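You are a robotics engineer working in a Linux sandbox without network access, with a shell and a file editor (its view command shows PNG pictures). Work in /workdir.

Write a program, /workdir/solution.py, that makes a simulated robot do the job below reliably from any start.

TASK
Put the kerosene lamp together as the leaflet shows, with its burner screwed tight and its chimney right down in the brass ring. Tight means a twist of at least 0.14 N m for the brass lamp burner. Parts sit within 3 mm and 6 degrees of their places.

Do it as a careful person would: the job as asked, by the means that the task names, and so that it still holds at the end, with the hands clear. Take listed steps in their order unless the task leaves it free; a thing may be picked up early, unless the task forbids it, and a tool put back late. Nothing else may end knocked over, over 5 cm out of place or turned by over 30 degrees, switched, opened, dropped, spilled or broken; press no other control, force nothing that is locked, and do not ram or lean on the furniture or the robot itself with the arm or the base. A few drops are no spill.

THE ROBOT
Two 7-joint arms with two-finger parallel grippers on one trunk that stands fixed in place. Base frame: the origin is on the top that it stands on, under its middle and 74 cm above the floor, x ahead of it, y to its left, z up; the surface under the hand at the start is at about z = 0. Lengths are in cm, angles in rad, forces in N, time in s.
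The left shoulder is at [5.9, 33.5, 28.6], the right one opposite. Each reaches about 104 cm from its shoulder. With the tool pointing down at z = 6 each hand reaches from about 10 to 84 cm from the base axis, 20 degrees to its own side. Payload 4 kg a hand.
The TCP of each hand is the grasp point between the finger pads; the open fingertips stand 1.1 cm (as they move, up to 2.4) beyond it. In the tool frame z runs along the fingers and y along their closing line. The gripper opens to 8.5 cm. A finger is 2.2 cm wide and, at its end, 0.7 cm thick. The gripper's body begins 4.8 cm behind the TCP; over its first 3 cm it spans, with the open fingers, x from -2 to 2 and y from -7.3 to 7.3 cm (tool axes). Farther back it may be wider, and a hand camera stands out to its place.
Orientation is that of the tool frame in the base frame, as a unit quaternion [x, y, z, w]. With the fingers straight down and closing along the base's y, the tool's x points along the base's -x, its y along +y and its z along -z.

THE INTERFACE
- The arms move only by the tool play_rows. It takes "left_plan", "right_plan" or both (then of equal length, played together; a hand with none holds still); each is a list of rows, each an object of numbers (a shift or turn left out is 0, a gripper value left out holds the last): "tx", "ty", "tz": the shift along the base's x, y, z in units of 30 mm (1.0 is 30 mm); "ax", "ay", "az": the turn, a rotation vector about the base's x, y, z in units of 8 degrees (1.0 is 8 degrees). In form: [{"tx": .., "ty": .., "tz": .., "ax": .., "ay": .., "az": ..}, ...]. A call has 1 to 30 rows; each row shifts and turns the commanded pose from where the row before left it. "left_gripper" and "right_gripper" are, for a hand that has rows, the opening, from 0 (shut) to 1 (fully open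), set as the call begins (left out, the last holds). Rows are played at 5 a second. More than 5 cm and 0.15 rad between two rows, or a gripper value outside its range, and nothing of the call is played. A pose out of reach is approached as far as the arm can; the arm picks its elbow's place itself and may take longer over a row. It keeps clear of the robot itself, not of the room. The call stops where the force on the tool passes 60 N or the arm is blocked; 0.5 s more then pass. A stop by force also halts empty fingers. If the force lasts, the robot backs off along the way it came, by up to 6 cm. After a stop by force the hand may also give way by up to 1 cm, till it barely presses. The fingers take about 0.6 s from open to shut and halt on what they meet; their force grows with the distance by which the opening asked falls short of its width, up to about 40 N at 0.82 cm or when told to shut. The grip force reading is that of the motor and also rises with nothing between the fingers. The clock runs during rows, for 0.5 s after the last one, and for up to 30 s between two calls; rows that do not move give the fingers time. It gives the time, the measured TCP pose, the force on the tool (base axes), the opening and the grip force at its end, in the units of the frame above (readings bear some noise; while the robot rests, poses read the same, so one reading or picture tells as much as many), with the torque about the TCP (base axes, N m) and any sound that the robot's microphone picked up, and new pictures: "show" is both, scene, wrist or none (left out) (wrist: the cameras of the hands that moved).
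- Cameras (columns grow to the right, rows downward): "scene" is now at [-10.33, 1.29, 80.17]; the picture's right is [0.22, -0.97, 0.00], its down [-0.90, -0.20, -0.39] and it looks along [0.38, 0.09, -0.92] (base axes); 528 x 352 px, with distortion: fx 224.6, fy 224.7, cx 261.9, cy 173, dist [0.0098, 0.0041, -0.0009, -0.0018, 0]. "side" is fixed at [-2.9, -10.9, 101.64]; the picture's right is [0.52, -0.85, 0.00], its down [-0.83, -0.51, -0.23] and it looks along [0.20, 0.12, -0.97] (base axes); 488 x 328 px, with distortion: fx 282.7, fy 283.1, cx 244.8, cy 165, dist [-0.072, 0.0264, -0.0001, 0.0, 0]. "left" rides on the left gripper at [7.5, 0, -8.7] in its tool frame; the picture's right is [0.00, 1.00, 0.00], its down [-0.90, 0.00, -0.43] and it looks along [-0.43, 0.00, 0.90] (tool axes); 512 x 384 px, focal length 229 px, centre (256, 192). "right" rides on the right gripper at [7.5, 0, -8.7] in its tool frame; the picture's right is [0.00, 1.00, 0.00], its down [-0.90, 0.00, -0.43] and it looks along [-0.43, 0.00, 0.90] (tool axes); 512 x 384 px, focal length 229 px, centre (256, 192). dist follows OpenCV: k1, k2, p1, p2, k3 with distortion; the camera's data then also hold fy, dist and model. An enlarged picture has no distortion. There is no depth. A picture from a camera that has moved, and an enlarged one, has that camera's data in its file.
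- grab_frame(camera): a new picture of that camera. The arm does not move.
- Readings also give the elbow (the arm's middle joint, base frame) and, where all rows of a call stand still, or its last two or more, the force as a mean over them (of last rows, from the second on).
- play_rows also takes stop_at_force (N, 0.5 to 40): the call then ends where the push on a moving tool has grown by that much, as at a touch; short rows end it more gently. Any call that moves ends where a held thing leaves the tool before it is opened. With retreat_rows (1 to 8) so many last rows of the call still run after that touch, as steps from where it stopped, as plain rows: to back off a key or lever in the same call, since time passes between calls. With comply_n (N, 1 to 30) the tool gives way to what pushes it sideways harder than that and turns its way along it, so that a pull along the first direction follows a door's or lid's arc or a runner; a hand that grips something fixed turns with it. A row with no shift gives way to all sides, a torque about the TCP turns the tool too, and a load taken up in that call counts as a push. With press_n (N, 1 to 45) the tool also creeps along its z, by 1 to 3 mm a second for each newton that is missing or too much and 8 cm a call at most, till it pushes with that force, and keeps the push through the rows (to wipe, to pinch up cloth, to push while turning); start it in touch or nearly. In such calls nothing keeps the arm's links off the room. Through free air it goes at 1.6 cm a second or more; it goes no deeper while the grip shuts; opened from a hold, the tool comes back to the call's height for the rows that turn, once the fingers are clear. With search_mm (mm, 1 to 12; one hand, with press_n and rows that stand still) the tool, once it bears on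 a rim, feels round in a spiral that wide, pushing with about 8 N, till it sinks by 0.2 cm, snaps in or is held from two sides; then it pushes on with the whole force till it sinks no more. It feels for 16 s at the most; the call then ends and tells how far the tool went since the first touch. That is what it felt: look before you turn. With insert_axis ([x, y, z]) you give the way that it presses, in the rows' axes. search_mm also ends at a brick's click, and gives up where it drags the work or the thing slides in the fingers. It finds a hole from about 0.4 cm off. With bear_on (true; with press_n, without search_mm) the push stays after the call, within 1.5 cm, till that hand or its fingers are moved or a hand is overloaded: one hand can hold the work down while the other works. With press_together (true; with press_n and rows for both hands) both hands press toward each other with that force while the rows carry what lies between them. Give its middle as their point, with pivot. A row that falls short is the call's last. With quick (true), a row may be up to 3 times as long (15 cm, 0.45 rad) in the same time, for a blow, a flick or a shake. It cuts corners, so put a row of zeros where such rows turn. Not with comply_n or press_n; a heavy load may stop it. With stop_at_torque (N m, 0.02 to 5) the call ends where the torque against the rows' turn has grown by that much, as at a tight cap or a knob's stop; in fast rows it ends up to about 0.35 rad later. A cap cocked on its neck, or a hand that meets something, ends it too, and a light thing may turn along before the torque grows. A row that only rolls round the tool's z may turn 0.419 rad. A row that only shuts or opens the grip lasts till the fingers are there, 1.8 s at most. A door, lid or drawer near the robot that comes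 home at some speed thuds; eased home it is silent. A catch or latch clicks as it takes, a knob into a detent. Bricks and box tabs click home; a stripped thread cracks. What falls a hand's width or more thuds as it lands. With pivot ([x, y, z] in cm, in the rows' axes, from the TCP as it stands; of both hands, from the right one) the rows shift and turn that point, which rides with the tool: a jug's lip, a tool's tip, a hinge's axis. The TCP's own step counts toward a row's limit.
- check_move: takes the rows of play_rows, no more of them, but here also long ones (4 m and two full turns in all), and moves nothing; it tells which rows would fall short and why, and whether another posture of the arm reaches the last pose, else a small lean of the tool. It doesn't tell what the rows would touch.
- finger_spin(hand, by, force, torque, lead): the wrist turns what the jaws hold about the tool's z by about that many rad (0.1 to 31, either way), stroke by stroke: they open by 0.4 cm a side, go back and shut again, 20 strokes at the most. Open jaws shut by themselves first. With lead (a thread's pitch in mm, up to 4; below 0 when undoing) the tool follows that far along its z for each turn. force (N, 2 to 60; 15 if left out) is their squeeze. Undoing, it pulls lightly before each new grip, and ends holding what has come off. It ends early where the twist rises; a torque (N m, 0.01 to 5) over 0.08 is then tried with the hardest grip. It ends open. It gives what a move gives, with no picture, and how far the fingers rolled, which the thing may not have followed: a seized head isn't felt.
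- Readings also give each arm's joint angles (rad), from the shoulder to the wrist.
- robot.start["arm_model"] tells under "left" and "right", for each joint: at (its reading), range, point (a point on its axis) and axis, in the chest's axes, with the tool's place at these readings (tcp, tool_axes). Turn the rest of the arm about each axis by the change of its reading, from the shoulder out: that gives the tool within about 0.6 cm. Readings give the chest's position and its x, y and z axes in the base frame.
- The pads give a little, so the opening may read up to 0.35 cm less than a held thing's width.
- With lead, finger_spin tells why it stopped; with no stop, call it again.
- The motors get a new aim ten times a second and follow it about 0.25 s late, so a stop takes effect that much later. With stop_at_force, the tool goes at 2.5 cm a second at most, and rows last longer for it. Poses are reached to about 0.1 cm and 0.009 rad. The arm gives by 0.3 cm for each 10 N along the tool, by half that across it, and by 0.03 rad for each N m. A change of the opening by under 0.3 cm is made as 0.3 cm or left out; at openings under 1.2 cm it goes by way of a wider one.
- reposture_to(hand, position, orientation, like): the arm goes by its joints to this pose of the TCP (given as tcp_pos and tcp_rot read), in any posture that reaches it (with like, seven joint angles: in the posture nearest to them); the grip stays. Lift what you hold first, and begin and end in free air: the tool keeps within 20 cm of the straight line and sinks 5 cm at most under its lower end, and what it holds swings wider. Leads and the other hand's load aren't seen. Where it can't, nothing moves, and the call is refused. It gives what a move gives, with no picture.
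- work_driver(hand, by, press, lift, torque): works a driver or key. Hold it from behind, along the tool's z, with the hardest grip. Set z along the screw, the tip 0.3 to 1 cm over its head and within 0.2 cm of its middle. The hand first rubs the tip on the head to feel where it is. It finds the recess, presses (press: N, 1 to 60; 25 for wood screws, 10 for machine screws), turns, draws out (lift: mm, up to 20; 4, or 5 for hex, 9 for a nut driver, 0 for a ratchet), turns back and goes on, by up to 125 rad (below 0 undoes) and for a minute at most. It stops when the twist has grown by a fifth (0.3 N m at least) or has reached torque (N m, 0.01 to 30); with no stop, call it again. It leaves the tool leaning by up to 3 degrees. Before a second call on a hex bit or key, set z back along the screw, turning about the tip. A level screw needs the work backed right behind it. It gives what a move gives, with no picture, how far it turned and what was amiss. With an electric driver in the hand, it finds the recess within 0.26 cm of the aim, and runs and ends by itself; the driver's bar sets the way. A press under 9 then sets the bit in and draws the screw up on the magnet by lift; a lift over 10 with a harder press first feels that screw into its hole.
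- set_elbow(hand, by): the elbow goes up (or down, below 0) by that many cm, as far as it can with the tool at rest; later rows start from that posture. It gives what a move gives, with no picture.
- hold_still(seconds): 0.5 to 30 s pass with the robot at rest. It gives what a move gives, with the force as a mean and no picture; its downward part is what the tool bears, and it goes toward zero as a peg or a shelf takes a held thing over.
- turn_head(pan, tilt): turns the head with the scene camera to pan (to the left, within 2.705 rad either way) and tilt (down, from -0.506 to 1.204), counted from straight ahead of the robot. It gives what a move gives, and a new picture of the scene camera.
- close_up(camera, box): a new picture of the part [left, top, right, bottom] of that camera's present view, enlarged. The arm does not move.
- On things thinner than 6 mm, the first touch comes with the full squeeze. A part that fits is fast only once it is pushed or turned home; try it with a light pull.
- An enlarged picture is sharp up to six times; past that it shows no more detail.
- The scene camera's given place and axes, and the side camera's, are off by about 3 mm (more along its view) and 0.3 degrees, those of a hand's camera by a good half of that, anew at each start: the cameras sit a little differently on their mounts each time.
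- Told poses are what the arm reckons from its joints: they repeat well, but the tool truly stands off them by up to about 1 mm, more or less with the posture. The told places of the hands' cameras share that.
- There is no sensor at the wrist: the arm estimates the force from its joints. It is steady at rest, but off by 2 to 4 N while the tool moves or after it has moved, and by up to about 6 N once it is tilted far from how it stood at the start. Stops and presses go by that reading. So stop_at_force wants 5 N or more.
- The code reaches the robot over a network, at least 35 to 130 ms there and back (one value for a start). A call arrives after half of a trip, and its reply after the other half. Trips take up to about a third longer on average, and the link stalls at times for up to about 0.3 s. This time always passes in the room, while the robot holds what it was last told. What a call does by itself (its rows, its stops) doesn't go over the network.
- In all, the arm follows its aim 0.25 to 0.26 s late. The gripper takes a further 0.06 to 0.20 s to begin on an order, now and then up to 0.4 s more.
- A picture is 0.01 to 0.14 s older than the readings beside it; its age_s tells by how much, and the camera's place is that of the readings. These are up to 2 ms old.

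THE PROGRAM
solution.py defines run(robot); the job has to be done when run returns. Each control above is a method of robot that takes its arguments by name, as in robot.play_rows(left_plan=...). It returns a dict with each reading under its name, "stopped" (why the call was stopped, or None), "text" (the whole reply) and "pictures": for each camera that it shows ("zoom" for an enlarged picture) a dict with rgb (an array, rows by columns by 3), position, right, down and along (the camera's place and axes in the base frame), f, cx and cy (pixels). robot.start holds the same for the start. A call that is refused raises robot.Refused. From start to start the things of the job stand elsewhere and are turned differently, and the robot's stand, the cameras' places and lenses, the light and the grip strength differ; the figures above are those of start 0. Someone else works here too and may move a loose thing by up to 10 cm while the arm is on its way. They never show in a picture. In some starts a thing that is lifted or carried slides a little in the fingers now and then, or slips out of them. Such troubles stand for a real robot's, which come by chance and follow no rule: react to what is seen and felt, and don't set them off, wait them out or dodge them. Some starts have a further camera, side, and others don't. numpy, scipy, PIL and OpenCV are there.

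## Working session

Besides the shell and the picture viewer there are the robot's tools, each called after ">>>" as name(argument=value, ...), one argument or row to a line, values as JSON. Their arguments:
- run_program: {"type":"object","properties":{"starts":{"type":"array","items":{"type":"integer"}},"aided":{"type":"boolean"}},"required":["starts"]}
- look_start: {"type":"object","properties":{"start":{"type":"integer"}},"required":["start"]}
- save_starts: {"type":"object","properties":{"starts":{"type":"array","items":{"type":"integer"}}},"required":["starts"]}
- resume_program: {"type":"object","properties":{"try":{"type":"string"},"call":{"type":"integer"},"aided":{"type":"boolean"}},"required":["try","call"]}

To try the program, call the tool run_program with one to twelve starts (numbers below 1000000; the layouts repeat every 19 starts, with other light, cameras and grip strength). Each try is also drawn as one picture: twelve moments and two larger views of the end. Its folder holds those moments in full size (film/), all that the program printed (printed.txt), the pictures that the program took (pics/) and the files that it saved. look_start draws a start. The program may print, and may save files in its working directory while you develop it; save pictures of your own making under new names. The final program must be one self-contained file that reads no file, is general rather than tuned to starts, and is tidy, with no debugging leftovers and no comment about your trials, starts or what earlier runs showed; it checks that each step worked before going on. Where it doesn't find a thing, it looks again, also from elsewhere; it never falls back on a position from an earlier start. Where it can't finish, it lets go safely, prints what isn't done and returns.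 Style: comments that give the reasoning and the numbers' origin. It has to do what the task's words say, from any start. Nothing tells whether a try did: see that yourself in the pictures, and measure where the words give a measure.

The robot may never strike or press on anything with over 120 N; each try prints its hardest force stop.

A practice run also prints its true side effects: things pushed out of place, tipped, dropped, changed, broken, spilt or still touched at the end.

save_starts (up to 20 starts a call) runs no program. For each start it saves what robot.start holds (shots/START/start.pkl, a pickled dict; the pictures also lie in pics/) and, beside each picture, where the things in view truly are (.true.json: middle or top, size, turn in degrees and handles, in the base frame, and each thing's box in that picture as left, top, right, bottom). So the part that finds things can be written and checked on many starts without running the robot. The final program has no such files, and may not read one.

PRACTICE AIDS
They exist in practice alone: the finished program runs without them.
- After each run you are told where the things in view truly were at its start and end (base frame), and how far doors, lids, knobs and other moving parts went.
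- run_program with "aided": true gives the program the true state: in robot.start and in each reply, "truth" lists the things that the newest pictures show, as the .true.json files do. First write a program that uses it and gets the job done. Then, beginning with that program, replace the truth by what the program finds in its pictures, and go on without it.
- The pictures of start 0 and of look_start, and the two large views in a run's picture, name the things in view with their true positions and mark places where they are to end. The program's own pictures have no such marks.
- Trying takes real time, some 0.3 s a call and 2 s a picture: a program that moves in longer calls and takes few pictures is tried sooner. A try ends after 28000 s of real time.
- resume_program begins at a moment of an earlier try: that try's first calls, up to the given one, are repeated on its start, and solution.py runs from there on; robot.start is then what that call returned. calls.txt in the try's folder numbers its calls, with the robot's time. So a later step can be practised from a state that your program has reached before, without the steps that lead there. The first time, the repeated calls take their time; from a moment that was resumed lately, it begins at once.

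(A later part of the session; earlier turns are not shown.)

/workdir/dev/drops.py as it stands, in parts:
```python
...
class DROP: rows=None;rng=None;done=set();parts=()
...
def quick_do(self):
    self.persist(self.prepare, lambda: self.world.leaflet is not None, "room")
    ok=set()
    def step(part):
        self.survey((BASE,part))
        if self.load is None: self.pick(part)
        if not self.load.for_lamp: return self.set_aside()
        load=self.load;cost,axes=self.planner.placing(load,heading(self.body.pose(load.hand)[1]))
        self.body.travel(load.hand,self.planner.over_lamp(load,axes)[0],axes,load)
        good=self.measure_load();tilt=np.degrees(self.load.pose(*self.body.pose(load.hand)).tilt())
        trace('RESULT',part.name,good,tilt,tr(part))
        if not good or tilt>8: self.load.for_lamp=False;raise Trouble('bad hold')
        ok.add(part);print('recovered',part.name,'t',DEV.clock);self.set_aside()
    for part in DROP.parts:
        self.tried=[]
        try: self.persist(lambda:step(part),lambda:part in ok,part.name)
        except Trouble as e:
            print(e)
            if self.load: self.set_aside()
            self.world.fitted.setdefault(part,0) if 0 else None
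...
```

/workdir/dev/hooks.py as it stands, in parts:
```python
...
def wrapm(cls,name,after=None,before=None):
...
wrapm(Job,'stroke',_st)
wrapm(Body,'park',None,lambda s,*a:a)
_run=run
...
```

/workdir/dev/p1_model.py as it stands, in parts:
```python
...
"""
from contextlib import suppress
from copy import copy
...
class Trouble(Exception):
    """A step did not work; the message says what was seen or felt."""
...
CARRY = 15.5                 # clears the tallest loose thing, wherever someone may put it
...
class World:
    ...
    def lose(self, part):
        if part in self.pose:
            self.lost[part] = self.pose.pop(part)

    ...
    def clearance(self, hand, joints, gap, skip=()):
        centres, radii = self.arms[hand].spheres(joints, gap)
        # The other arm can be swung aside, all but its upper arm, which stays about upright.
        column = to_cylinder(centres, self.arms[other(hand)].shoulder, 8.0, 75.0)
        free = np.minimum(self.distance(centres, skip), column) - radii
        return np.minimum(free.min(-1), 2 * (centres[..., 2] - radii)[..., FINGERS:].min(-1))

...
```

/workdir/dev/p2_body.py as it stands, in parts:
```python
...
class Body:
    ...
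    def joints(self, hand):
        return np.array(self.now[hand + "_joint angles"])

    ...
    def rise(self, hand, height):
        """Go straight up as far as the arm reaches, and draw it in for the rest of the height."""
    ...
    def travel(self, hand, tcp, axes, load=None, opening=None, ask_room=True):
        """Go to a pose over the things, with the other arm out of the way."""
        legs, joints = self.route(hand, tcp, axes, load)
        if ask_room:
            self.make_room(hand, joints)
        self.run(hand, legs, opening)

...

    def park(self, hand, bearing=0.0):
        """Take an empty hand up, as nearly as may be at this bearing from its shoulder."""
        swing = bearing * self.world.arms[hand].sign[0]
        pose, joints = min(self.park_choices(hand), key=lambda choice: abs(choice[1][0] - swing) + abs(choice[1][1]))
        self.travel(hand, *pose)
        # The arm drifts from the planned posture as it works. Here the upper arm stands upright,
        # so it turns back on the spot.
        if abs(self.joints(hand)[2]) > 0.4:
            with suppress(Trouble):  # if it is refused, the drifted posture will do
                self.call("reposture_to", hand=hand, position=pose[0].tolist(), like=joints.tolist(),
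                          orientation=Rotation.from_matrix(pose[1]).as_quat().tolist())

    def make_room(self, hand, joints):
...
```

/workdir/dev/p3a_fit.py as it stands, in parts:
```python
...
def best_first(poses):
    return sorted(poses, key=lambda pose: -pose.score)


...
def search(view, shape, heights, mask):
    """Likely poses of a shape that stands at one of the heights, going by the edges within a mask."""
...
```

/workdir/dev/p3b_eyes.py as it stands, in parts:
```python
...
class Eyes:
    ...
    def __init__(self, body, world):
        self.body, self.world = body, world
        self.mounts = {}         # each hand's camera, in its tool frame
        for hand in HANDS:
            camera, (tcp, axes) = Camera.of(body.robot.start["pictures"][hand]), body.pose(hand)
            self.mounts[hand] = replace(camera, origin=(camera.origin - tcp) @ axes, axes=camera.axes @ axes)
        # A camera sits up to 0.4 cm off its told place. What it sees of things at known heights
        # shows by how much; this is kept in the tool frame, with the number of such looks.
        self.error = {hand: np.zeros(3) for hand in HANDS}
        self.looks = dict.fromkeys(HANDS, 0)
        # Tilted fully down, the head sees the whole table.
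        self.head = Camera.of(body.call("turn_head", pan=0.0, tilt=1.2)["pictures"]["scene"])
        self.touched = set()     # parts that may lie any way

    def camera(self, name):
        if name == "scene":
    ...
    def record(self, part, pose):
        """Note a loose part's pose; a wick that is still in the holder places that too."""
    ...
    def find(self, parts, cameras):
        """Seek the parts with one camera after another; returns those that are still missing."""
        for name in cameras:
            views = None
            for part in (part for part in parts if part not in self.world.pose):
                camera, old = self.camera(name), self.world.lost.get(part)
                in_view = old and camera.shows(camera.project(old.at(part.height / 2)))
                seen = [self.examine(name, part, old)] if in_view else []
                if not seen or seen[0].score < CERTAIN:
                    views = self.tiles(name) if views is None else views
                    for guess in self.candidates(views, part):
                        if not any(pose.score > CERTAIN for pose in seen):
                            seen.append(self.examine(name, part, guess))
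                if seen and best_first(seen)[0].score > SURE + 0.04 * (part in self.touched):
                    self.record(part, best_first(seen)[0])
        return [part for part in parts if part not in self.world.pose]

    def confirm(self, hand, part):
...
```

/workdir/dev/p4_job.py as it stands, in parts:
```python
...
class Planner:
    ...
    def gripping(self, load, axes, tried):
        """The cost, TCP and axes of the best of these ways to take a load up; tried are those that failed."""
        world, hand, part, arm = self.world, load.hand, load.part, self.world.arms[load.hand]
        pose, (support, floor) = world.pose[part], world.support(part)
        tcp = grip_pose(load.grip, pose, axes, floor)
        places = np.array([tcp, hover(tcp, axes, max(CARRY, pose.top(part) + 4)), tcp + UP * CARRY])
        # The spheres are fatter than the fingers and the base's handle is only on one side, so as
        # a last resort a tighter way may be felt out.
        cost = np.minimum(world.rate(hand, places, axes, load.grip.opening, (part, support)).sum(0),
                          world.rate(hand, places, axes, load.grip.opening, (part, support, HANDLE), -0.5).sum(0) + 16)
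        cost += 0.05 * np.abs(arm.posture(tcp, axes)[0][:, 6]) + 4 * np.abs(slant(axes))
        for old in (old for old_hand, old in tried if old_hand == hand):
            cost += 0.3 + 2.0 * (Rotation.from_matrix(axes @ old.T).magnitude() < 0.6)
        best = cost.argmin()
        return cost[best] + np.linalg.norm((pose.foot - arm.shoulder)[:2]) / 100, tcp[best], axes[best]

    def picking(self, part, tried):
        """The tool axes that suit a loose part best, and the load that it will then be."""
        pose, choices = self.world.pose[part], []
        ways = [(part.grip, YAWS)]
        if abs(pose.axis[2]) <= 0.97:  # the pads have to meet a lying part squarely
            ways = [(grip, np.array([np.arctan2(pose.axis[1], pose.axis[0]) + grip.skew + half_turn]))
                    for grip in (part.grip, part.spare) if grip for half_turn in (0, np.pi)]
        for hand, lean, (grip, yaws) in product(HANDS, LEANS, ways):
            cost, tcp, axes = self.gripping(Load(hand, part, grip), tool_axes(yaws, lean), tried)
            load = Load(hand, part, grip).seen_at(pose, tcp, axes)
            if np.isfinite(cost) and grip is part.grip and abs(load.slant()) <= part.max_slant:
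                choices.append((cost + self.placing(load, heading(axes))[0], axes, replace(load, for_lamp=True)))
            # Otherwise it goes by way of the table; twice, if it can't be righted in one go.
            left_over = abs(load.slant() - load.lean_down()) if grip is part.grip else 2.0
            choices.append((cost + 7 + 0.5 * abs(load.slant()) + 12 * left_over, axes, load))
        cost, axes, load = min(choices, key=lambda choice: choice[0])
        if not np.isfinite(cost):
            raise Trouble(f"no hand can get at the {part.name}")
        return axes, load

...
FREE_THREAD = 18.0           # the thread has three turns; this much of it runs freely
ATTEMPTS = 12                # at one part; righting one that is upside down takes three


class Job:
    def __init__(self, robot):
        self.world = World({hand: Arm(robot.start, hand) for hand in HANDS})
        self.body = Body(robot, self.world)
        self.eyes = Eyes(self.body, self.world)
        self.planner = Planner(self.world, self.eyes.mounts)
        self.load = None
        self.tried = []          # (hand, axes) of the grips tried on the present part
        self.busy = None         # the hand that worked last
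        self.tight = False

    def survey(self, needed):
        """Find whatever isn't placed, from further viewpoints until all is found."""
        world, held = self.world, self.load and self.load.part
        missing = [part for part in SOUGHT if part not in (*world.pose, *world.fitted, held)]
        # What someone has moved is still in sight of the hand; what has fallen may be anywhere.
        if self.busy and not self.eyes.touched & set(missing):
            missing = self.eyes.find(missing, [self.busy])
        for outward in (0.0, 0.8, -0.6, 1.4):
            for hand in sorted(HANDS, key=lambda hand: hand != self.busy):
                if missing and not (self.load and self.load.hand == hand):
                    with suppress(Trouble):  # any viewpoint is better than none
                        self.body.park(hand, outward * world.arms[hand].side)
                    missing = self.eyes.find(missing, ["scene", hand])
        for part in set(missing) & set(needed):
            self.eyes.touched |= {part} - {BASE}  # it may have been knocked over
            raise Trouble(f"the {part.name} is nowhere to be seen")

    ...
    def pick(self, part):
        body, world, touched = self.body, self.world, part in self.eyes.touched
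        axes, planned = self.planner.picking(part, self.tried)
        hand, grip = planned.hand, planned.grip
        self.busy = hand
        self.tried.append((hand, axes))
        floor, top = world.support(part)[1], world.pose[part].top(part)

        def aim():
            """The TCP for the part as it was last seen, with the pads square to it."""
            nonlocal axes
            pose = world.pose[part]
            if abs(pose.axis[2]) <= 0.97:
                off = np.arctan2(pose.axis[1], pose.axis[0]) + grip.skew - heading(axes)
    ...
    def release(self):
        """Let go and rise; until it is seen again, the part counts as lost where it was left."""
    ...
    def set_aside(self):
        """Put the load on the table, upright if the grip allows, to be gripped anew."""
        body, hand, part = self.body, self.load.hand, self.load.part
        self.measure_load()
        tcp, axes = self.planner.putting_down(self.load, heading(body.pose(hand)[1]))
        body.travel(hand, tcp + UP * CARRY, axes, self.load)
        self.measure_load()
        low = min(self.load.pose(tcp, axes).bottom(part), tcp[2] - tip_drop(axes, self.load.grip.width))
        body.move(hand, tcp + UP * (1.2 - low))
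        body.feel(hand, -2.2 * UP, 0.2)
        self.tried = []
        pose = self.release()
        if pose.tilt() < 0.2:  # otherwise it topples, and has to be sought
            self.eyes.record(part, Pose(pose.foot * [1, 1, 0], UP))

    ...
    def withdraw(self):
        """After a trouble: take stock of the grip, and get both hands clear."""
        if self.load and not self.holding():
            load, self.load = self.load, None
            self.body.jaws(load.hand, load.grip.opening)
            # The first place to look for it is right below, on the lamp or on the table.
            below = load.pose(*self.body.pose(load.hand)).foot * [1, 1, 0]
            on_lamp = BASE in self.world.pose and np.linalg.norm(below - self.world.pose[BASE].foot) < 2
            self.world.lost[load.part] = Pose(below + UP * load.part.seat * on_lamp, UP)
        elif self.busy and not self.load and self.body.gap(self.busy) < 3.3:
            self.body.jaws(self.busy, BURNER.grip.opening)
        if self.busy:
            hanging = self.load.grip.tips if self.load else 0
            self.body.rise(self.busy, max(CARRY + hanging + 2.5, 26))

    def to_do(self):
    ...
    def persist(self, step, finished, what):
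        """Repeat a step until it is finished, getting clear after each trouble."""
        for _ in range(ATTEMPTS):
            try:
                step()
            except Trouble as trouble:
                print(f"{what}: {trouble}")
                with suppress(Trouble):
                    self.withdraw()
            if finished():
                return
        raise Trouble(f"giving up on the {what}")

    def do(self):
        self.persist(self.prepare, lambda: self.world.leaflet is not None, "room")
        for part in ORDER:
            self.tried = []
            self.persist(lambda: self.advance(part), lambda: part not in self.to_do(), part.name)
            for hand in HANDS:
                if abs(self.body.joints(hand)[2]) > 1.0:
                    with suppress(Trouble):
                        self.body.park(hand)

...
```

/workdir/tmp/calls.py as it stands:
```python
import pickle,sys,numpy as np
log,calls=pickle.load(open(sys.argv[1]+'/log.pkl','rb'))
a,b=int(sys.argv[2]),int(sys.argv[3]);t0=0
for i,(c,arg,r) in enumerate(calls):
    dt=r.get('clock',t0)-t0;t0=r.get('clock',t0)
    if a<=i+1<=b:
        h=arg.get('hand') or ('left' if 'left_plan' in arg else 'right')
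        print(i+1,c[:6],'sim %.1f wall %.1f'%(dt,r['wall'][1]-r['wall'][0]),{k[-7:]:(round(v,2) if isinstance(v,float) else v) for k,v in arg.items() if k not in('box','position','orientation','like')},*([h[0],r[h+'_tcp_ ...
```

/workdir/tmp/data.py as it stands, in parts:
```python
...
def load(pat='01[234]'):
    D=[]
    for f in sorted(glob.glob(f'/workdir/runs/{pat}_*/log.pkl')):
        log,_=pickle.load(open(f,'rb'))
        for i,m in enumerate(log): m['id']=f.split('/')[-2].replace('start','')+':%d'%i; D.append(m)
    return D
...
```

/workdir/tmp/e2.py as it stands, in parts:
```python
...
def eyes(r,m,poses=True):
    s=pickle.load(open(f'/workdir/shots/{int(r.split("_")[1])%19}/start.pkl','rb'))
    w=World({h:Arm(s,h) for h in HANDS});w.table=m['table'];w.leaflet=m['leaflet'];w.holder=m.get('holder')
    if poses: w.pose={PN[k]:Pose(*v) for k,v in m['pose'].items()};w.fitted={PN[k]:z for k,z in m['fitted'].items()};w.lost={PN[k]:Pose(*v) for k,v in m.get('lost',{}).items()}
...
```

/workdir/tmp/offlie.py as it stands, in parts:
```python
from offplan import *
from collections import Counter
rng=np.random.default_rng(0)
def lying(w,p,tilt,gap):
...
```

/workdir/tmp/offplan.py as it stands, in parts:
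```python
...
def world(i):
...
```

View /workdir/tmp/a.png

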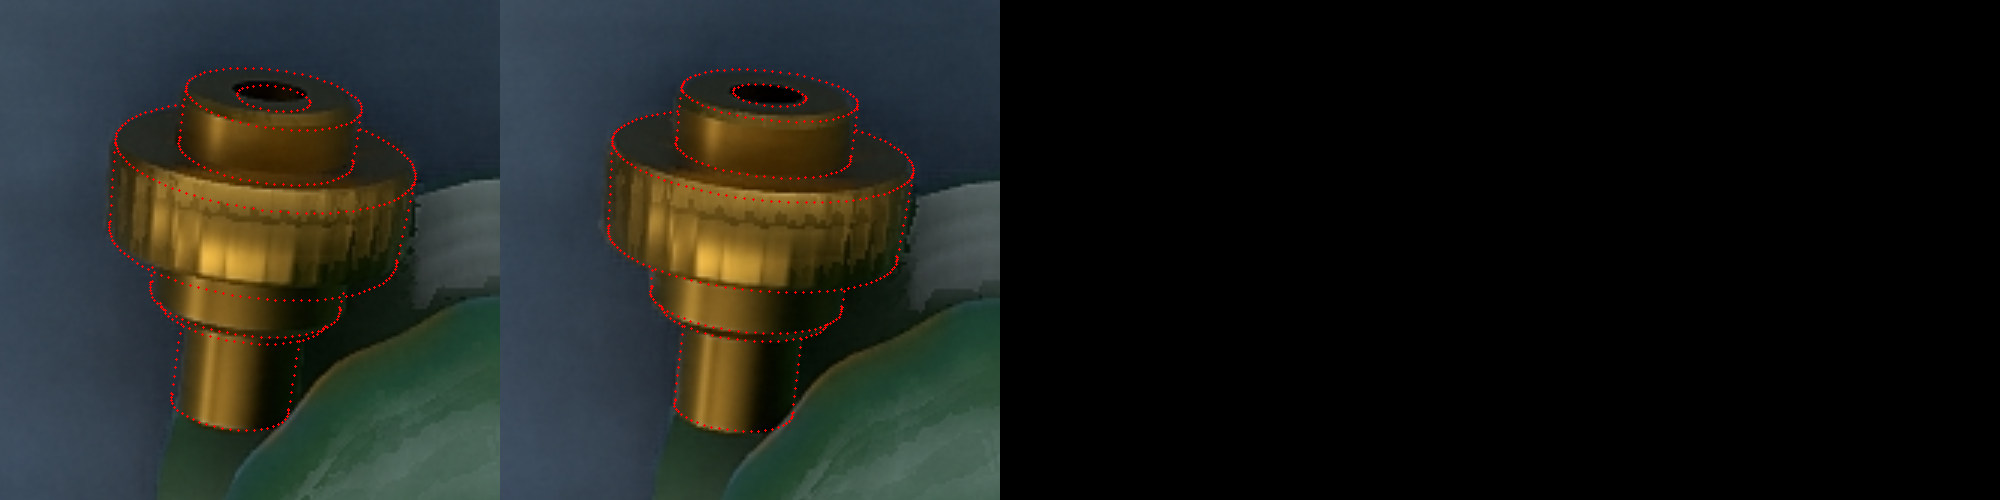

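```bash
cd /workdir; python - <<'E'
p='/workdir/dev/p2_body.py';s=open(p).read()
s=s.replace('''    def park(self, hand, bearing=0.0):
        """Take an empty hand up, as nearly as may be at this bearing from its shoulder."""''','''    def park(self, hand, bearing=0.0, load=None):
        """Take a hand up, as nearly as may be at this bearing from its shoulder."""''')
s=s.replace('''        self.travel(hand, *pose)
        # The arm drifts''','''        self.travel(hand, *pose, load)
        # The arm drifts''')
s=s.replace('''        if abs(self.joints(hand)[2]) > 0.4:
            with suppress''','''        if abs(self.joints(hand)[2]) > 0.4 and not load:
            with suppress''')
open(p,'w').write(s)

p='/workdir/dev/p3b_eyes.py';s=open(p).read()
s=s.replace('''        self.touched = set()     # parts that may lie any way
''','''        self.touched = set()     # parts that may lie any way
        self.finder = {}         # the camera that found each of them last
''')
s=s.replace('''        for name in cameras:
            views = None
''','''        # A camera may have misjudged how a part lies, so another one goes first the next time.
        for name in sorted(cameras, key=lambda name: name in map(self.finder.get, parts)):
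            views = None
''')
s=s.replace('''                    self.record(part, best_first(seen)[0])
        return [part''','''                    self.record(part, best_first(seen)[0])
                    self.finder[part] = name if part in self.touched else None
        return [part''')
open(p,'w').write(s)

p='/workdir/dev/p4_job.py';s=open(p).read()
s=s.replace('''        for old in (old for old_hand, old in tried if old_hand == hand):
            cost += 0.3 + 2.0 * (Rotation.from_matrix(axes @ old.T).magnitude() < 0.6)
''','''        for old_hand, old_axes, place in tried:
            if old_hand == hand and np.linalg.norm(place - pose.foot) < 3:
                cost += 1.0 + 3.0 * (Rotation.from_matrix(axes @ old_axes.T).magnitude() < 0.6)
''')
s=s.replace('''        if not np.isfinite(cost):
            raise Trouble(f"no hand can get at the {part.name}")''','''        if not np.isfinite(cost):
            self.world.lose(part)  # another look may tell otherwise
            raise Trouble(f"no hand can get at the {part.name}")''')
s=s.replace("# (hand, axes) of the grips tried on the present part","# hand, axes and place of each grip that was tried")
s=s.replace("self.tried.append((hand, axes))","self.tried.append((hand, axes, world.pose[part].foot))")
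s=s.replace('''        self.tried = []
        pose = self.release()''','''        pose = self.release()''')
s=s.replace('''            self.tried = []
            self.persist(lambda''','''            self.persist(lambda''')
s=s.replace('''        # What someone has moved is still in sight of the hand; what has fallen may be anywhere.
        if self.busy and not self.eyes.touched & set(missing):
            missing = self.eyes.find(missing, [self.busy])
''','')
s=s.replace('''        """After a trouble: take stock of the grip, and get both hands clear."""''','''        """After a trouble: take stock of the grip, and take the hand up for a fresh start."""''')
s=s.replace('''            self.body.rise(self.busy, max(CARRY + hanging + 2.5, 26))
''','''            with suppress(Trouble):
                self.body.rise(self.busy, max(CARRY + hanging + 2.5, 26))
            self.body.park(self.busy, load=self.load)
''')
s=s.replace('''        for _ in range(ATTEMPTS):
            try:
                step()
            except Trouble as trouble:
                print(f"{what}: {trouble}")
                with suppress(Trouble):
                    self.withdraw()
            if finished():
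                return
        raise''','''        troubles = Counter()
        for _ in range(ATTEMPTS):
            try:
                step()
            except Trouble as trouble:
                print(f"{what}: {trouble}")
                troubles[str(trouble)] += 1
                with suppress(Trouble):
                    self.withdraw()
            if finished():
                return
            if REPEATS in troubles.values():
                break
        raise''')
s=s.replace('''ATTEMPTS = 12                # at one part; righting one that is upside down takes three
''','''ATTEMPTS = 14                # at one part; righting one that is upside down takes three
REPEATS = 5                  # a trouble that comes so often won't go away
''')
open(p,'w').write(s)
p='/workdir/dev/p1_model.py';s=open(p).read()
s=s.replace("from contextlib import suppress","from collections import Counter\nfrom contextlib import suppress")
open(p,'w').write(s)
p='/workdir/dev/hooks.py';s=open(p).read()
s=s.replace("wrapm(Body,'park',None,lambda s,*a:a)","wrapm(Body,'park',None,lambda s,*a,**k:a)")
open(p,'w').write(s)
p='/workdir/dev/drops.py';s=open(p).read()
s=s.replace("        self.tried=[]\n","")
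open(p,'w').write(s)
E
dev/mk.sh p1_model.py p2_body.py p3a_fit.py p3b_eyes.py p4_job.py; cd tmp; python offplan.py
```

```text
0 burner:l+0.30 screw:right 3.1 wick:r+0.09 ring:l+0.00 dome:l+0.55 RELAY chimney:l+0.18 0.6s
1 burner:r+0.18 screw:left 3.1 wick:r+0.09 ring:l+0.00 dome:l+0.00 chimney:r+0.09 0.6s
2 burner:l+0.18 screw:right 2.3 wick:l+0.09 ring:r+0.00 dome:l+0.09 chimney:l+0.00 0.6s
3 burner:l+0.55 screw:left 3.1 wick:r+0.09 ring:r+0.00 dome:l+0.09 chimney:l+0.00 0.6s
4 burner:r-0.09 screw:right 3.1 wick:r+0.09 ring:l+0.00 dome:l+0.00 chimney:r+0.00 0.6s
5 burner:r+0.00 screw:left 3.1 wick:r+0.00 ring:l+0.00 dome:l+0.00 chimney:r+0.00 0.6s
6 burner:l+0.18 screw:right 3.1 wick:r-0.09 ring:r+0.09 dome:r+0.00 chimney:l+0.09 0.7s
7 burner:l+0.00 screw:right 3.1 wick:l+0.00 ring:l+0.00 dome:r+0.00 chimney:r+0.00 0.6s
8 burner:r+0.00 screw:left 3.1 wick:r+0.00 ring:l+0.00 dome:l+0.00 chimney:r+0.00 0.7s
9 burner:r-0.09 screw:left 3.1 wick:r+0.00 ring:l+0.00 dome:l+0.00 chimney:r+0.09 0.7s
10 burner:r+0.18 screw:left 2.3 wick:r+0.09 ring:l+0.00 dome:l+0.00 chimney:r+0.00 0.7s
11 burner:l+0.00 screw:right 3.1 wick:l+0.00 ring:r+0.00 dome:l+0.00 chimney:r+0.00 0.6s
12 burner:l+0.30 screw:right 3.1 wick:l+0.45 ring:l+0.00 dome:l+0.09 chimney:l+0.09 0.6s
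13 burner:r+0.00 screw:right 3.1 wick:r+0.00 ring:l+0.45 dome:l+0.00 chimney:r+0.09 0.6s
14 burner:l+0.18 screw:right 1.1 wick:l+0.18 ring:r+0.18 dome:r+0.00 chimney:l+0.09 0.6s
15 burner:r+0.00 screw:left 3.1 wick:r+0.00 ring:l+0.00 dome:r+0.00 chimney:r+0.00 0.7s
16 burner:l+0.55 screw:right 3.1 wick:r+0.18 ring:l+0.00 dome:l+0.00 chimney:r+0.18 0.6s
17 burner:l+0.00 screw:right 3.1 wick:l-0.09 ring:l-0.18 dome:l+0.00 chimney:r+0.00 0.6s
18 burner:r+0.18 screw:right 3.1 wick:r+0.00 ring:l+0.09 dome:r+0.00 chimney:r+0.00 0.6s
```

```bash
cd /workdir; cp solution.py tmp/keep.py; for r in 6.5 7.3; do sed "s/shoulder, 8.0, 75.0/shoulder, $r, 75.0/" tmp/keep.py > solution.py; (cd tmp; python offplan.py > off_$r.txt); done; cp tmp/keep.py solution.py; cd tmp; python offplan.py > off_8.txt; diff <(sed 's/ [0-9.]*s$//' off_6.5.txt) <(sed 's/ [0-9.]*s$//' off_8.txt); echo; diff <(sed 's/ [0-9.]*s$//' off_6.5.txt) <(sed 's/ [0-9.]*s$//' off_7.3.txt); cd ..; grep -h "would meet" runs/0{15,16,17,18,19,20}_*/{printed,trace}.txt 2>/dev/null | cut -c1-200 | sort | uniq -c | sort -rn | head -20; grep -l "would meet" runs/0{15,16,17,18,19,20}_*/{printed,trace}.txt 2>/dev/null
```

```text
1,5c1,5
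< 0 burner:r-0.18 screw:right 3.1 wick:r+0.00 ring:l+0.00 dome:r+0.18 chimney:l+0.09
< 1 burner:r+0.09 screw:left 3.1 wick:r+0.00 ring:l+0.00 dome:l+0.00 chimney:r+0.09
< 2 burner:l+0.18 screw:right 3.1 wick:l+0.09 ring:r+0.00 dome:l+0.09 chimney:l+0.00
< 3 burner:r+0.18 screw:left 3.1 wick:r+0.09 ring:r+0.00 dome:l+0.09 chimney:l+0.00
< 4 burner:r-0.09 screw:right 3.1 wick:r+0.00 ring:l+0.00 dome:l+0.00 chimney:r+0.00
---
> 0 burner:l+0.30 screw:right 3.1 wick:r+0.09 ring:l+0.00 dome:l+0.55 RELAY chimney:l+0.18
> 1 burner:r+0.18 screw:left 3.1 wick:r+0.09 ring:l+0.00 dome:l+0.00 chimney:r+0.09
> 2 burner:l+0.18 screw:right 2.3 wick:l+0.09 ring:r+0.00 dome:l+0.09 chimney:l+0.00
> 3 burner:l+0.55 screw:left 3.1 wick:r+0.09 ring:r+0.00 dome:l+0.09 chimney:l+0.00
> 4 burner:r-0.09 screw:right 3.1 wick:r+0.09 ring:l+0.00 dome:l+0.00 chimney:r+0.00
7c7
< 6 burner:l+0.18 screw:right 3.1 wick:r-0.09 ring:r+0.09 dome:r+0.00 chimney:l+0.00
---
> 6 burner:l+0.18 screw:right 3.1 wick:r-0.09 ring:r+0.09 dome:r+0.00 chimney:l+0.09
13,15c13,15
< 12 burner:l+0.30 screw:right 3.1 wick:l+0.45 ring:l+0.00 dome:l+0.09 chimney:l+0.00
< 13 burner:r+0.00 screw:right 3.1 wick:r+0.00 ring:l+0.30 dome:l+0.00 chimney:r+0.09
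< 14 burner:l+0.18 screw:right 2.3 wick:l+0.18 ring:r+0.00 dome:r+0.00 chimney:l+0.09
---
> 12 burner:l+0.30 screw:right 3.1 wick:l+0.45 ring:l+0.00 dome:l+0.09 chimney:l+0.09
> 13 burner:r+0.00 screw:right 3.1 wick:r+0.00 ring:l+0.45 dome:l+0.00 chimney:r+0.09
> 14 burner:l+0.18 screw:right 1.1 wick:l+0.18 ring:r+0.18 dome:r+0.00 chimney:l+0.09
17,19c17,19
< 16 burner:l+0.55 screw:right 3.1 wick:r+0.09 ring:l+0.00 dome:l+0.00 chimney:r+0.18
< 17 burner:l+0.00 screw:right 3.1 wick:l-0.09 ring:l-0.09 dome:l+0.00 chimney:r+0.00
< 18 burner:r+0.09 screw:right 3.1 wick:r+0.00 ring:l+0.09 dome:r+0.00 chimney:r+0.00
---
> 16 burner:l+0.55 screw:right 3.1 wick:r+0.18 ring:l+0.00 dome:l+0.00 chimney:r+0.18
> 17 burner:l+0.00 screw:right 3.1 wick:l-0.09 ring:l-0.18 dome:l+0.00 chimney:r+0.00
> 18 burner:r+0.18 screw:right 3.1 wick:r+0.00 ring:l+0.09 dome:r+0.00 chimney:r+0.00

1c1
< 0 burner:r-0.18 screw:right 3.1 wick:r+0.00 ring:l+0.00 dome:r+0.18 chimney:l+0.09
---
> 0 burner:l+0.30 screw:right 3.1 wick:r+0.09 ring:l+0.00 dome:r+0.18 chimney:l+0.09
5c5
< 4 burner:r-0.09 screw:right 3.1 wick:r+0.00 ring:l+0.00 dome:l+0.00 chimney:r+0.00
---
> 4 burner:r-0.09 screw:right 3.1 wick:r+0.09 ring:l+0.00 dome:l+0.00 chimney:r+0.00
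17c17
< 16 burner:l+0.55 screw:right 3.1 wick:r+0.09 ring:l+0.00 dome:l+0.00 chimney:r+0.18
---
> 16 burner:l+0.55 screw:right 3.1 wick:r+0.18 ring:l+0.00 dome:l+0.00 chimney:r+0.18
19c19
< 18 burner:r+0.09 screw:right 3.1 wick:r+0.00 ring:l+0.09 dome:r+0.00 chimney:r+0.00
---
> 18 burner:r+0.18 screw:right 3.1 wick:r+0.00 ring:l+0.09 dome:r+0.00 chimney:r+0.00
```

```bash
cd /workdir; grep -l "would meet" runs/*/calls.txt runs/*/*.txt 2>/dev/null | sort -u | head -20; python - <<'E'
import pickle,glob,re
for f in sorted(glob.glob('/workdir/runs/0[12]*/log.pkl')):
    if int(f.split('/')[-2][:3])<15: continue
    try: log,calls=pickle.load(open(f,'rb'))
    except Exception as e: continue
    for i,(c,a,r) in enumerate(calls):
        t=r.get('text','')
        if 'would meet' in t or 'short' in t and c=='play_rows':
            m=re.search(r'[^\n]*(would meet|short)[^\n]*',t);print(f.split('/')[-2],i+1,m.group(0)[:260])
E
```

```text
runs/006_start18/printed.txt
015_start24 2 left hand out of reach, approached as far as the arm can: row 5 (row 5: joint 6 at its end (1 is at the shoulder); short by 2.1 cm and 0.0 rad)
015_start24 3 left hand out of reach, approached as far as the arm can: row 1 (row 1: joint 6 at its end (1 is at the shoulder); short by 0.5 cm and 0.0 rad)
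015_start24 4 left hand out of reach, approached as far as the arm can: row 1 (row 1: joint 6 at its end (1 is at the shoulder); short by 0.9 cm and 0.0 rad)
015_start24 5 left hand out of reach, approached as far as the arm can: row 1 (row 1: joint 6 at its end (1 is at the shoulder); short by 0.8 cm and 0.0 rad)
015_start24 6 left hand out of reach, approached as far as the arm can: row 1 (row 1: joint 6 at its end (1 is at the shoulder); short by 0.7 cm and 0.0 rad)
015_start24 7 left hand out of reach, approached as far as the arm can: row 1 (row 1: joint 6 at its end (1 is at the shoulder); short by 0.5 cm and 0.0 rad)
015_start27 2 left hand out of reach, approached as far as the arm can: row 4 (row 4: joint 6 at its end (1 is at the shoulder); short by 1.8 cm and 0.0 rad)
015_start27 3 left hand out of reach, approached as far as the arm can: row 2 (row 2: joint 6 at its end (1 is at the shoulder); short by 1.6 cm and 0.0 rad)
015_start27 4 left hand out of reach, approached as far as the arm can: row 1 (row 1: joint 6 at its end (1 is at the shoulder); short by 0.8 cm and 0.0 rad)
015_start27 5 left hand out of reach, approached as far as the arm can: row 1 (row 1: joint 6 at its end (1 is at the shoulder); short by 0.7 cm and 0.0 rad)
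015_start27 6 left hand out of reach, approached as far as the arm can: row 1 (row 1: joint 6 at its end (1 is at the shoulder); short by 0.5 cm and 0.0 rad)
018_start19 155 right hand out of reach, approached as far as the arm can: row 1 (row 1: the arm would meet the robot's body; short by 1.4 cm and 0.0 rad)
018_start19 156 right hand out of reach, approached as far as the arm can: row 1 (row 1: the arm would meet the other arm; short by 0.4 cm and 0.0 rad)
018_start19 157 right hand out of reach, approached as far as the arm can: row 1 (row 1: the arm would meet the other arm; short by 1.1 cm and 0.0 rad)
018_start21 91 left hand out of reach, approached as far as the arm can: row 4 (row 4: joint 6 at its end (1 is at the shoulder); short by 0.2 cm and 0.105 rad)
018_start21 94 left hand out of reach, approached as far as the arm can: row 1 (row 1: joint 6 at its end (1 is at the shoulder); short by 1.3 cm and 0.0 rad)
018_start23 62 right hand out of reach, approached as far as the arm can: row 3 (row 3: joint 4 at its end (1 is at the shoulder); short by 0.5 cm and 0.07 rad)
018_start23 63 right hand out of reach, approached as far as the arm can: row 2 (row 2: joint 4 at its end (1 is at the shoulder); short by 2.5 cm and 0.0 rad)
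018_start23 65 right hand out of reach, approached as far as the arm can: row 1 (row 1: joint 4 at its end (1 is at the shoulder); short by 0.5 cm and 0.0 rad)
018_start26 112 left hand out of reach, approached as far as the arm can: row 2 (row 2: the arm would meet the other arm; short by 1.5 cm and 0.0 rad)
018_start28 141 right hand out of reach, approached as far as the arm can: row 2 (row 2: the arm would meet the other arm; short by 0.6 cm and 0.0 rad)
018_start32 34 right hand out of reach, approached as far as the arm can: row 4 (row 4: joint 4 at its end (1 is at the shoulder); short by 1.8 cm and 0.0 rad)
018_start32 35 right hand out of reach, approached as far as the arm can: row 3 (row 3: joint 4, 6 at its end (1 is at the shoulder); short by 0.9 cm and 0.017 rad)
018_start32 97 left hand out of reach, approached as far as the arm can: row 3 (row 3: the arm would meet the other arm; short by 1.6 cm and 0.0 rad)
018_start32 98 left hand out of reach, approached as far as the arm can: row 1 (row 1: the arm would meet the other arm; short by 1.0 cm and 0.0 rad)
018_start32 99 left hand out of reach, approached as far as the arm can: row 1 (row 1: the arm would meet the other arm; short by 1.2 cm and 0.0 rad)
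018_start32 100 left hand out of reach, approached as far as the arm can: row 1 (row 1: the arm would meet the other arm; short by 1.2 cm and 0.0 rad)
018_start34 31 left hand out of reach, approached as far as the arm can: row 7 (row 7: joint 4 at its end (1 is at the shoulder); short by 0.5 cm and 0.052 rad)
018_start34 74 right hand out of reach, approached as far as the arm can: row 2 (row 2: joint 6 at its end (1 is at the shoulder); short by 1.3 cm and 0.0 rad)
018_start34 75 right hand out of reach, approached as far as the arm can: row 2 (row 2: joint 6 at its end (1 is at the shoulder); short by 0.7 cm and 0.017 rad)
018_start34 87 left hand out of reach, approached as far as the arm can: row 6 (row 6: joint 6 at its end (1 is at the shoulder); short by 0.4 cm and 0.07 rad)
018_start34 88 left hand out of reach, approached as far as the arm can: row 2 (row 2: joint 6 at its end (1 is at the shoulder); short by 0.9 cm and 0.035 rad)
018_start34 90 left hand out of reach, approached as far as the arm can: row 2 (row 2: joint 6 at its end (1 is at the shoulder); short by 1.1 cm and 0.017 rad)
020_start19 60 right hand out of reach, approached as far as the arm can: row 2 (row 2: the arm would meet the other arm; short by 1.0 cm and 0.035 rad)
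020_start19 61 right hand out of reach, approached as far as the arm can: row 1 (row 1: the arm would meet the other arm; short by 1.1 cm and 0.0 rad)
020_start19 62 right hand out of reach, approached as far as the arm can: row 1 (row 1: the arm would meet the other arm; short by 1.1 cm and 0.035 rad)
020_start19 63 right hand out of reach, approached as far as the arm can: row 1 (row 1: the arm would meet the other arm; short by 1.2 cm and 0.0 rad)
020_start19 64 right hand out of reach, approached as far as the arm can: row 1 (row 1: the arm would meet the other arm; short by 1.1 cm and 0.035 rad)
020_start19 65 right hand out of reach, approached as far as the arm can: row 1 (row 1: the arm would meet the other arm; short by 1.2 cm and 0.0 rad)
```

```bash
cd /workdir; sed -n '/^ 5[0-9]/,$p' runs/020_start19/trace.txt | cut -c1-200 | head -40; python tmp/calls.py runs/020_start19 55 66 q
```

```text
 51  88.5 p19   held -> burner 0.75 foot [23.44  9.27 15.35] tilt 0.3 ERR [-0.07 -0.02 -0.1 ] ttilt 0 off [-0.04 -0.02 -0.16] gap 3.8
 51  88.5 p19   RESULT burner True 0.27949331376801545 [('burner', [23.5, 9.3, 17.5], 0, -86.0)]
 51  88.5 p19   set_aside 
 52  88.5 p20    held -> burner 0.73 foot [23.43  9.3  15.35] tilt 0.3 ERR [-0.08  0.01 -0.1 ] ttilt 0 off [-0.    0.03 -0.  ] gap 3.8
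 52  88.5 p20    putting_down -> (array([ 40.67, -27.81,   3.38]), 'yaw -1.57 lean -0.01', 'slant -0.01')
 54  93.7 p21    held -> burner 0.75 foot [ 40.59 -27.82  15.52] tilt 0.2 ERR [-0.02 -0.01 -0.13] ttilt 0 off [-0.03 -0.05  0.01] gap 3.8
 56  98.5 p21    stopped: stopped in row 9 (right hand): the force on the tool changed by as much as was asked; the 
 56  98.5 p21    release ('tcp', array([ 40.71, -27.71,   3.24]), 'foot', array([ 40.63, -27.72,  -0.13]), 'F', [-0.7, 0.3, 0.6])
 58 101.7 p21   set_aside -> [('burner', [40.7, -27.8, 2.1], 0, -86.0)]
 58 101.7 p21    picking -> ('dome', 'right', 'yaw 1.05 lean 0.18', True, '')
 60 109.7 p21    TROUBLE in pick the right hand stopped on its way: out of reach
 60 109.7 p21   withdraw 
 61 110.5 p21    TROUBLE in withdraw the right hand stopped on its way: out of reach
 61 110.5 p21    picking -> ('dome', 'right', 'yaw 1.05 lean 0.18', True, '')
 62 111.5 p21    TROUBLE in pick the right hand stopped on its way: out of reach
 62 111.5 p21   withdraw 
 63 112.4 p21    TROUBLE in withdraw the right hand stopped on its way: out of reach
 63 112.4 p21    picking -> ('dome', 'right', 'yaw 1.05 lean 0.18', True, '')
 64 113.4 p21    TROUBLE in pick the right hand stopped on its way: out of reach
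 64 113.4 p21   withdraw 
 65 114.3 p21    TROUBLE in withdraw the right hand stopped on its way: out of reach
 65 114.3 p21    picking -> ('dome', 'left', 'yaw 0.79 lean 0.55', False, '')
 70 135.0 p22     examine -> left dome 0.63 foot [ 0.73 24.41 -0.17] tilt 0.0 ERR [ 0.03  0.21 -0.17] ttilt 0 guess 0.69
 72 136.8 p23     examine -> left dome 0.70 foot [ 0.77 24.44  0.  ] tilt 0.0 ERR [0.07 0.24 0.  ] ttilt 0 guess 0.63
 75 143.0 p23    DROP dome at [ 0.78 24.45 14.67]
 77 145.4 p23    TROUBLE in pick the left hand stopped on its way: stopped: the held thing left the tool
 77 145.4 p23   withdraw 
 79 148.0 p23    park ('left', np.float64(0.0))
 82 155.9 p24    examine -> scene dome 0.63 foot [-7.61 28.83  1.9 ] tilt 98.7 ERR [ 0.57 -0.04  0.06] ttilt 99 guess 0.00
 82 155.9 p24    picking -> ('dome', 'left', 'yaw -0.51 lean 0.55', False, '')
 85 168.8 p25     examine -> left dome 0.67 foot [-8.03 28.87  1.77] tilt 99.5 ERR [ 0.17  0.03 -0.09] ttilt 99 guess 0.63
 88 173.7 p26     examine -> left dome 0.84 foot [-8.02 28.85  1.8 ] tilt 99.5 ERR [ 0.18  0.01 -0.06] ttilt 99 guess 0.67
 92 181.7 p26   pick -> ('gap', 3.08)
 92 181.7 p26   set_aside 
 93 181.7 p27    held -> dome 0.82 foot [-8.01 28.92 17.35] tilt 98.7 ERR [ 0.19 -0.02  0.01] ttilt 99 off [ 0.05  0.09 -0.05] gap 3.08
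 93 181.7 p27    putting_down -> (array([54.33, 55.28,  2.68]), 'yaw 2.13 lean 0.68', 'slant 2.27')
 93 181.7 p27    TROUBLE in set_aside the left hand has no free way
 93 181.7 p27   withdraw 
 94 183.8 p27   set_aside 
 95 183.8 p28    held -> dome 0.84 foot [-8.   28.92 25.04] tilt 98.4 ERR [ 0.19 -0.02  0.01] ttilt 98 off [ 0.   -0.05 -0.04] gap 3.08
55 play_r sim 2.3 wall 7.2 {'ht_plan': 7} r [40.66, -27.73, 4.49] F [0.2, -0.6, 0.7] T [-0.17, 0.1, 0.34] 3.8 22.8 [-0.0, 0.6, -0.2, 2.2, 0.3, 0.4, 1.2] 
56 play_r sim 2.5 wall 6.5 {'ht_plan': 11, 't_force': 7} r [40.71, -27.71, 3.24] F [-0.7, 0.3, 0.6] T [-0.36, 0.08, 0.12] 3.8 22.6 [-0.0, 0.6, -0.2, 2.2, 0.3, 0.4, 1.1] stopped in row 9 (right hand): the force on the tool changed by as much as was asked; the commanded pose now lies on the row's line, as far along as the tool got
57 play_r sim 1.2 wall 2.4 {'ht_plan': 1, 'gripper': 0.71} r [40.71, -27.71, 3.23] F [-0.6, 0.1, 0.4] T [-0.34, 0.08, 0.12] 6.0 0.0 [-0.0, 0.6, -0.2, 2.2, 0.3, 0.4, 1.1] 
58 play_r sim 2.0 wall 4.5 {'ht_plan': 7} r [40.67, -27.78, 17.47] F [-0.8, 1.0, 1.3] T [-0.13, 0.07, 0.0] 6.0 0.0 [-0.2, 0.3, -0.4, 2.0, 0.1, 0.9, 1.3] 
59 play_r sim 6.9 wall 14.9 {'ht_plan': 30, 'gripper': 0.64} r [7.59, 21.17, 17.76] F [-0.8, -0.6, 0.3] T [0.0, -0.23, 0.05] 5.4 0.0 [1.1, 0.8, -0.9, 1.5, 0.8, 1.1, 1.8] 
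60 play_r sim 1.1 wall 2.9 {'ht_plan': 6, 'gripper': 0.64} r [5.19, 22.53, 17.79] F [-0.3, -0.2, 2.1] T [-0.2, 0.22, 0.16] 5.4 0.1 [1.2, 0.8, -0.9, 1.4, 0.8, 1.2, 1.9] 
61 play_r sim 0.8 wall 1.8 {'ht_plan': 4} r [5.16, 22.53, 18.02] F [-0.2, 1.4, -0.3] T [-0.22, 0.02, 0.27] 5.4 0.2 [1.2, 0.8, -0.9, 1.4, 0.8, 1.2, 1.9] 
62 play_r sim 1.0 wall 2.2 {'ht_plan': 3, 'gripper': 0.64} r [5.16, 22.53, 17.99] F [-0.2, 1.4, -0.3] T [-0.23, 0.02, 0.27] 5.4 0.0 [1.2, 0.8, -0.9, 1.4, 0.8, 1.2, 1.9] 
63 play_r sim 0.9 wall 2.1 {'ht_plan': 4} r [5.16, 22.53, 18.0] F [-0.2, 1.3, -0.3] T [-0.23, 0.03, 0.26] 5.4 0.0 [1.2, 0.8, -0.9, 1.4, 0.8, 1.2, 1.9] 
64 play_r sim 1.0 wall 2.0 {'ht_plan': 3, 'gripper': 0.64} r [5.16, 22.53, 18.0] F [-0.3, 1.3, -0.3] T [-0.23, 0.01, 0.27] 5.4 0.1 [1.2, 0.8, -0.9, 1.4, 0.8, 1.2, 1.9] 
65 play_r sim 0.9 wall 1.8 {'ht_plan': 4} r [5.16, 22.53, 18.0] F [-0.2, 1.4, -0.3] T [-0.25, 0.02, 0.26] 5.4 0.0 [1.2, 0.8, -0.9, 1.4, 0.8, 1.2, 1.9] 
66 play_r sim 6.9 wall 12.9 {'ht_plan': 30} r [32.65, -19.49, 34.83] F [0.4, -0.6, 0.2] T [-0.02, 0.41, 0.21] 5.4 0.1 [0.2, 0.0, -0.3, 1.7, 0.0, 1.5, 0.7] 
```

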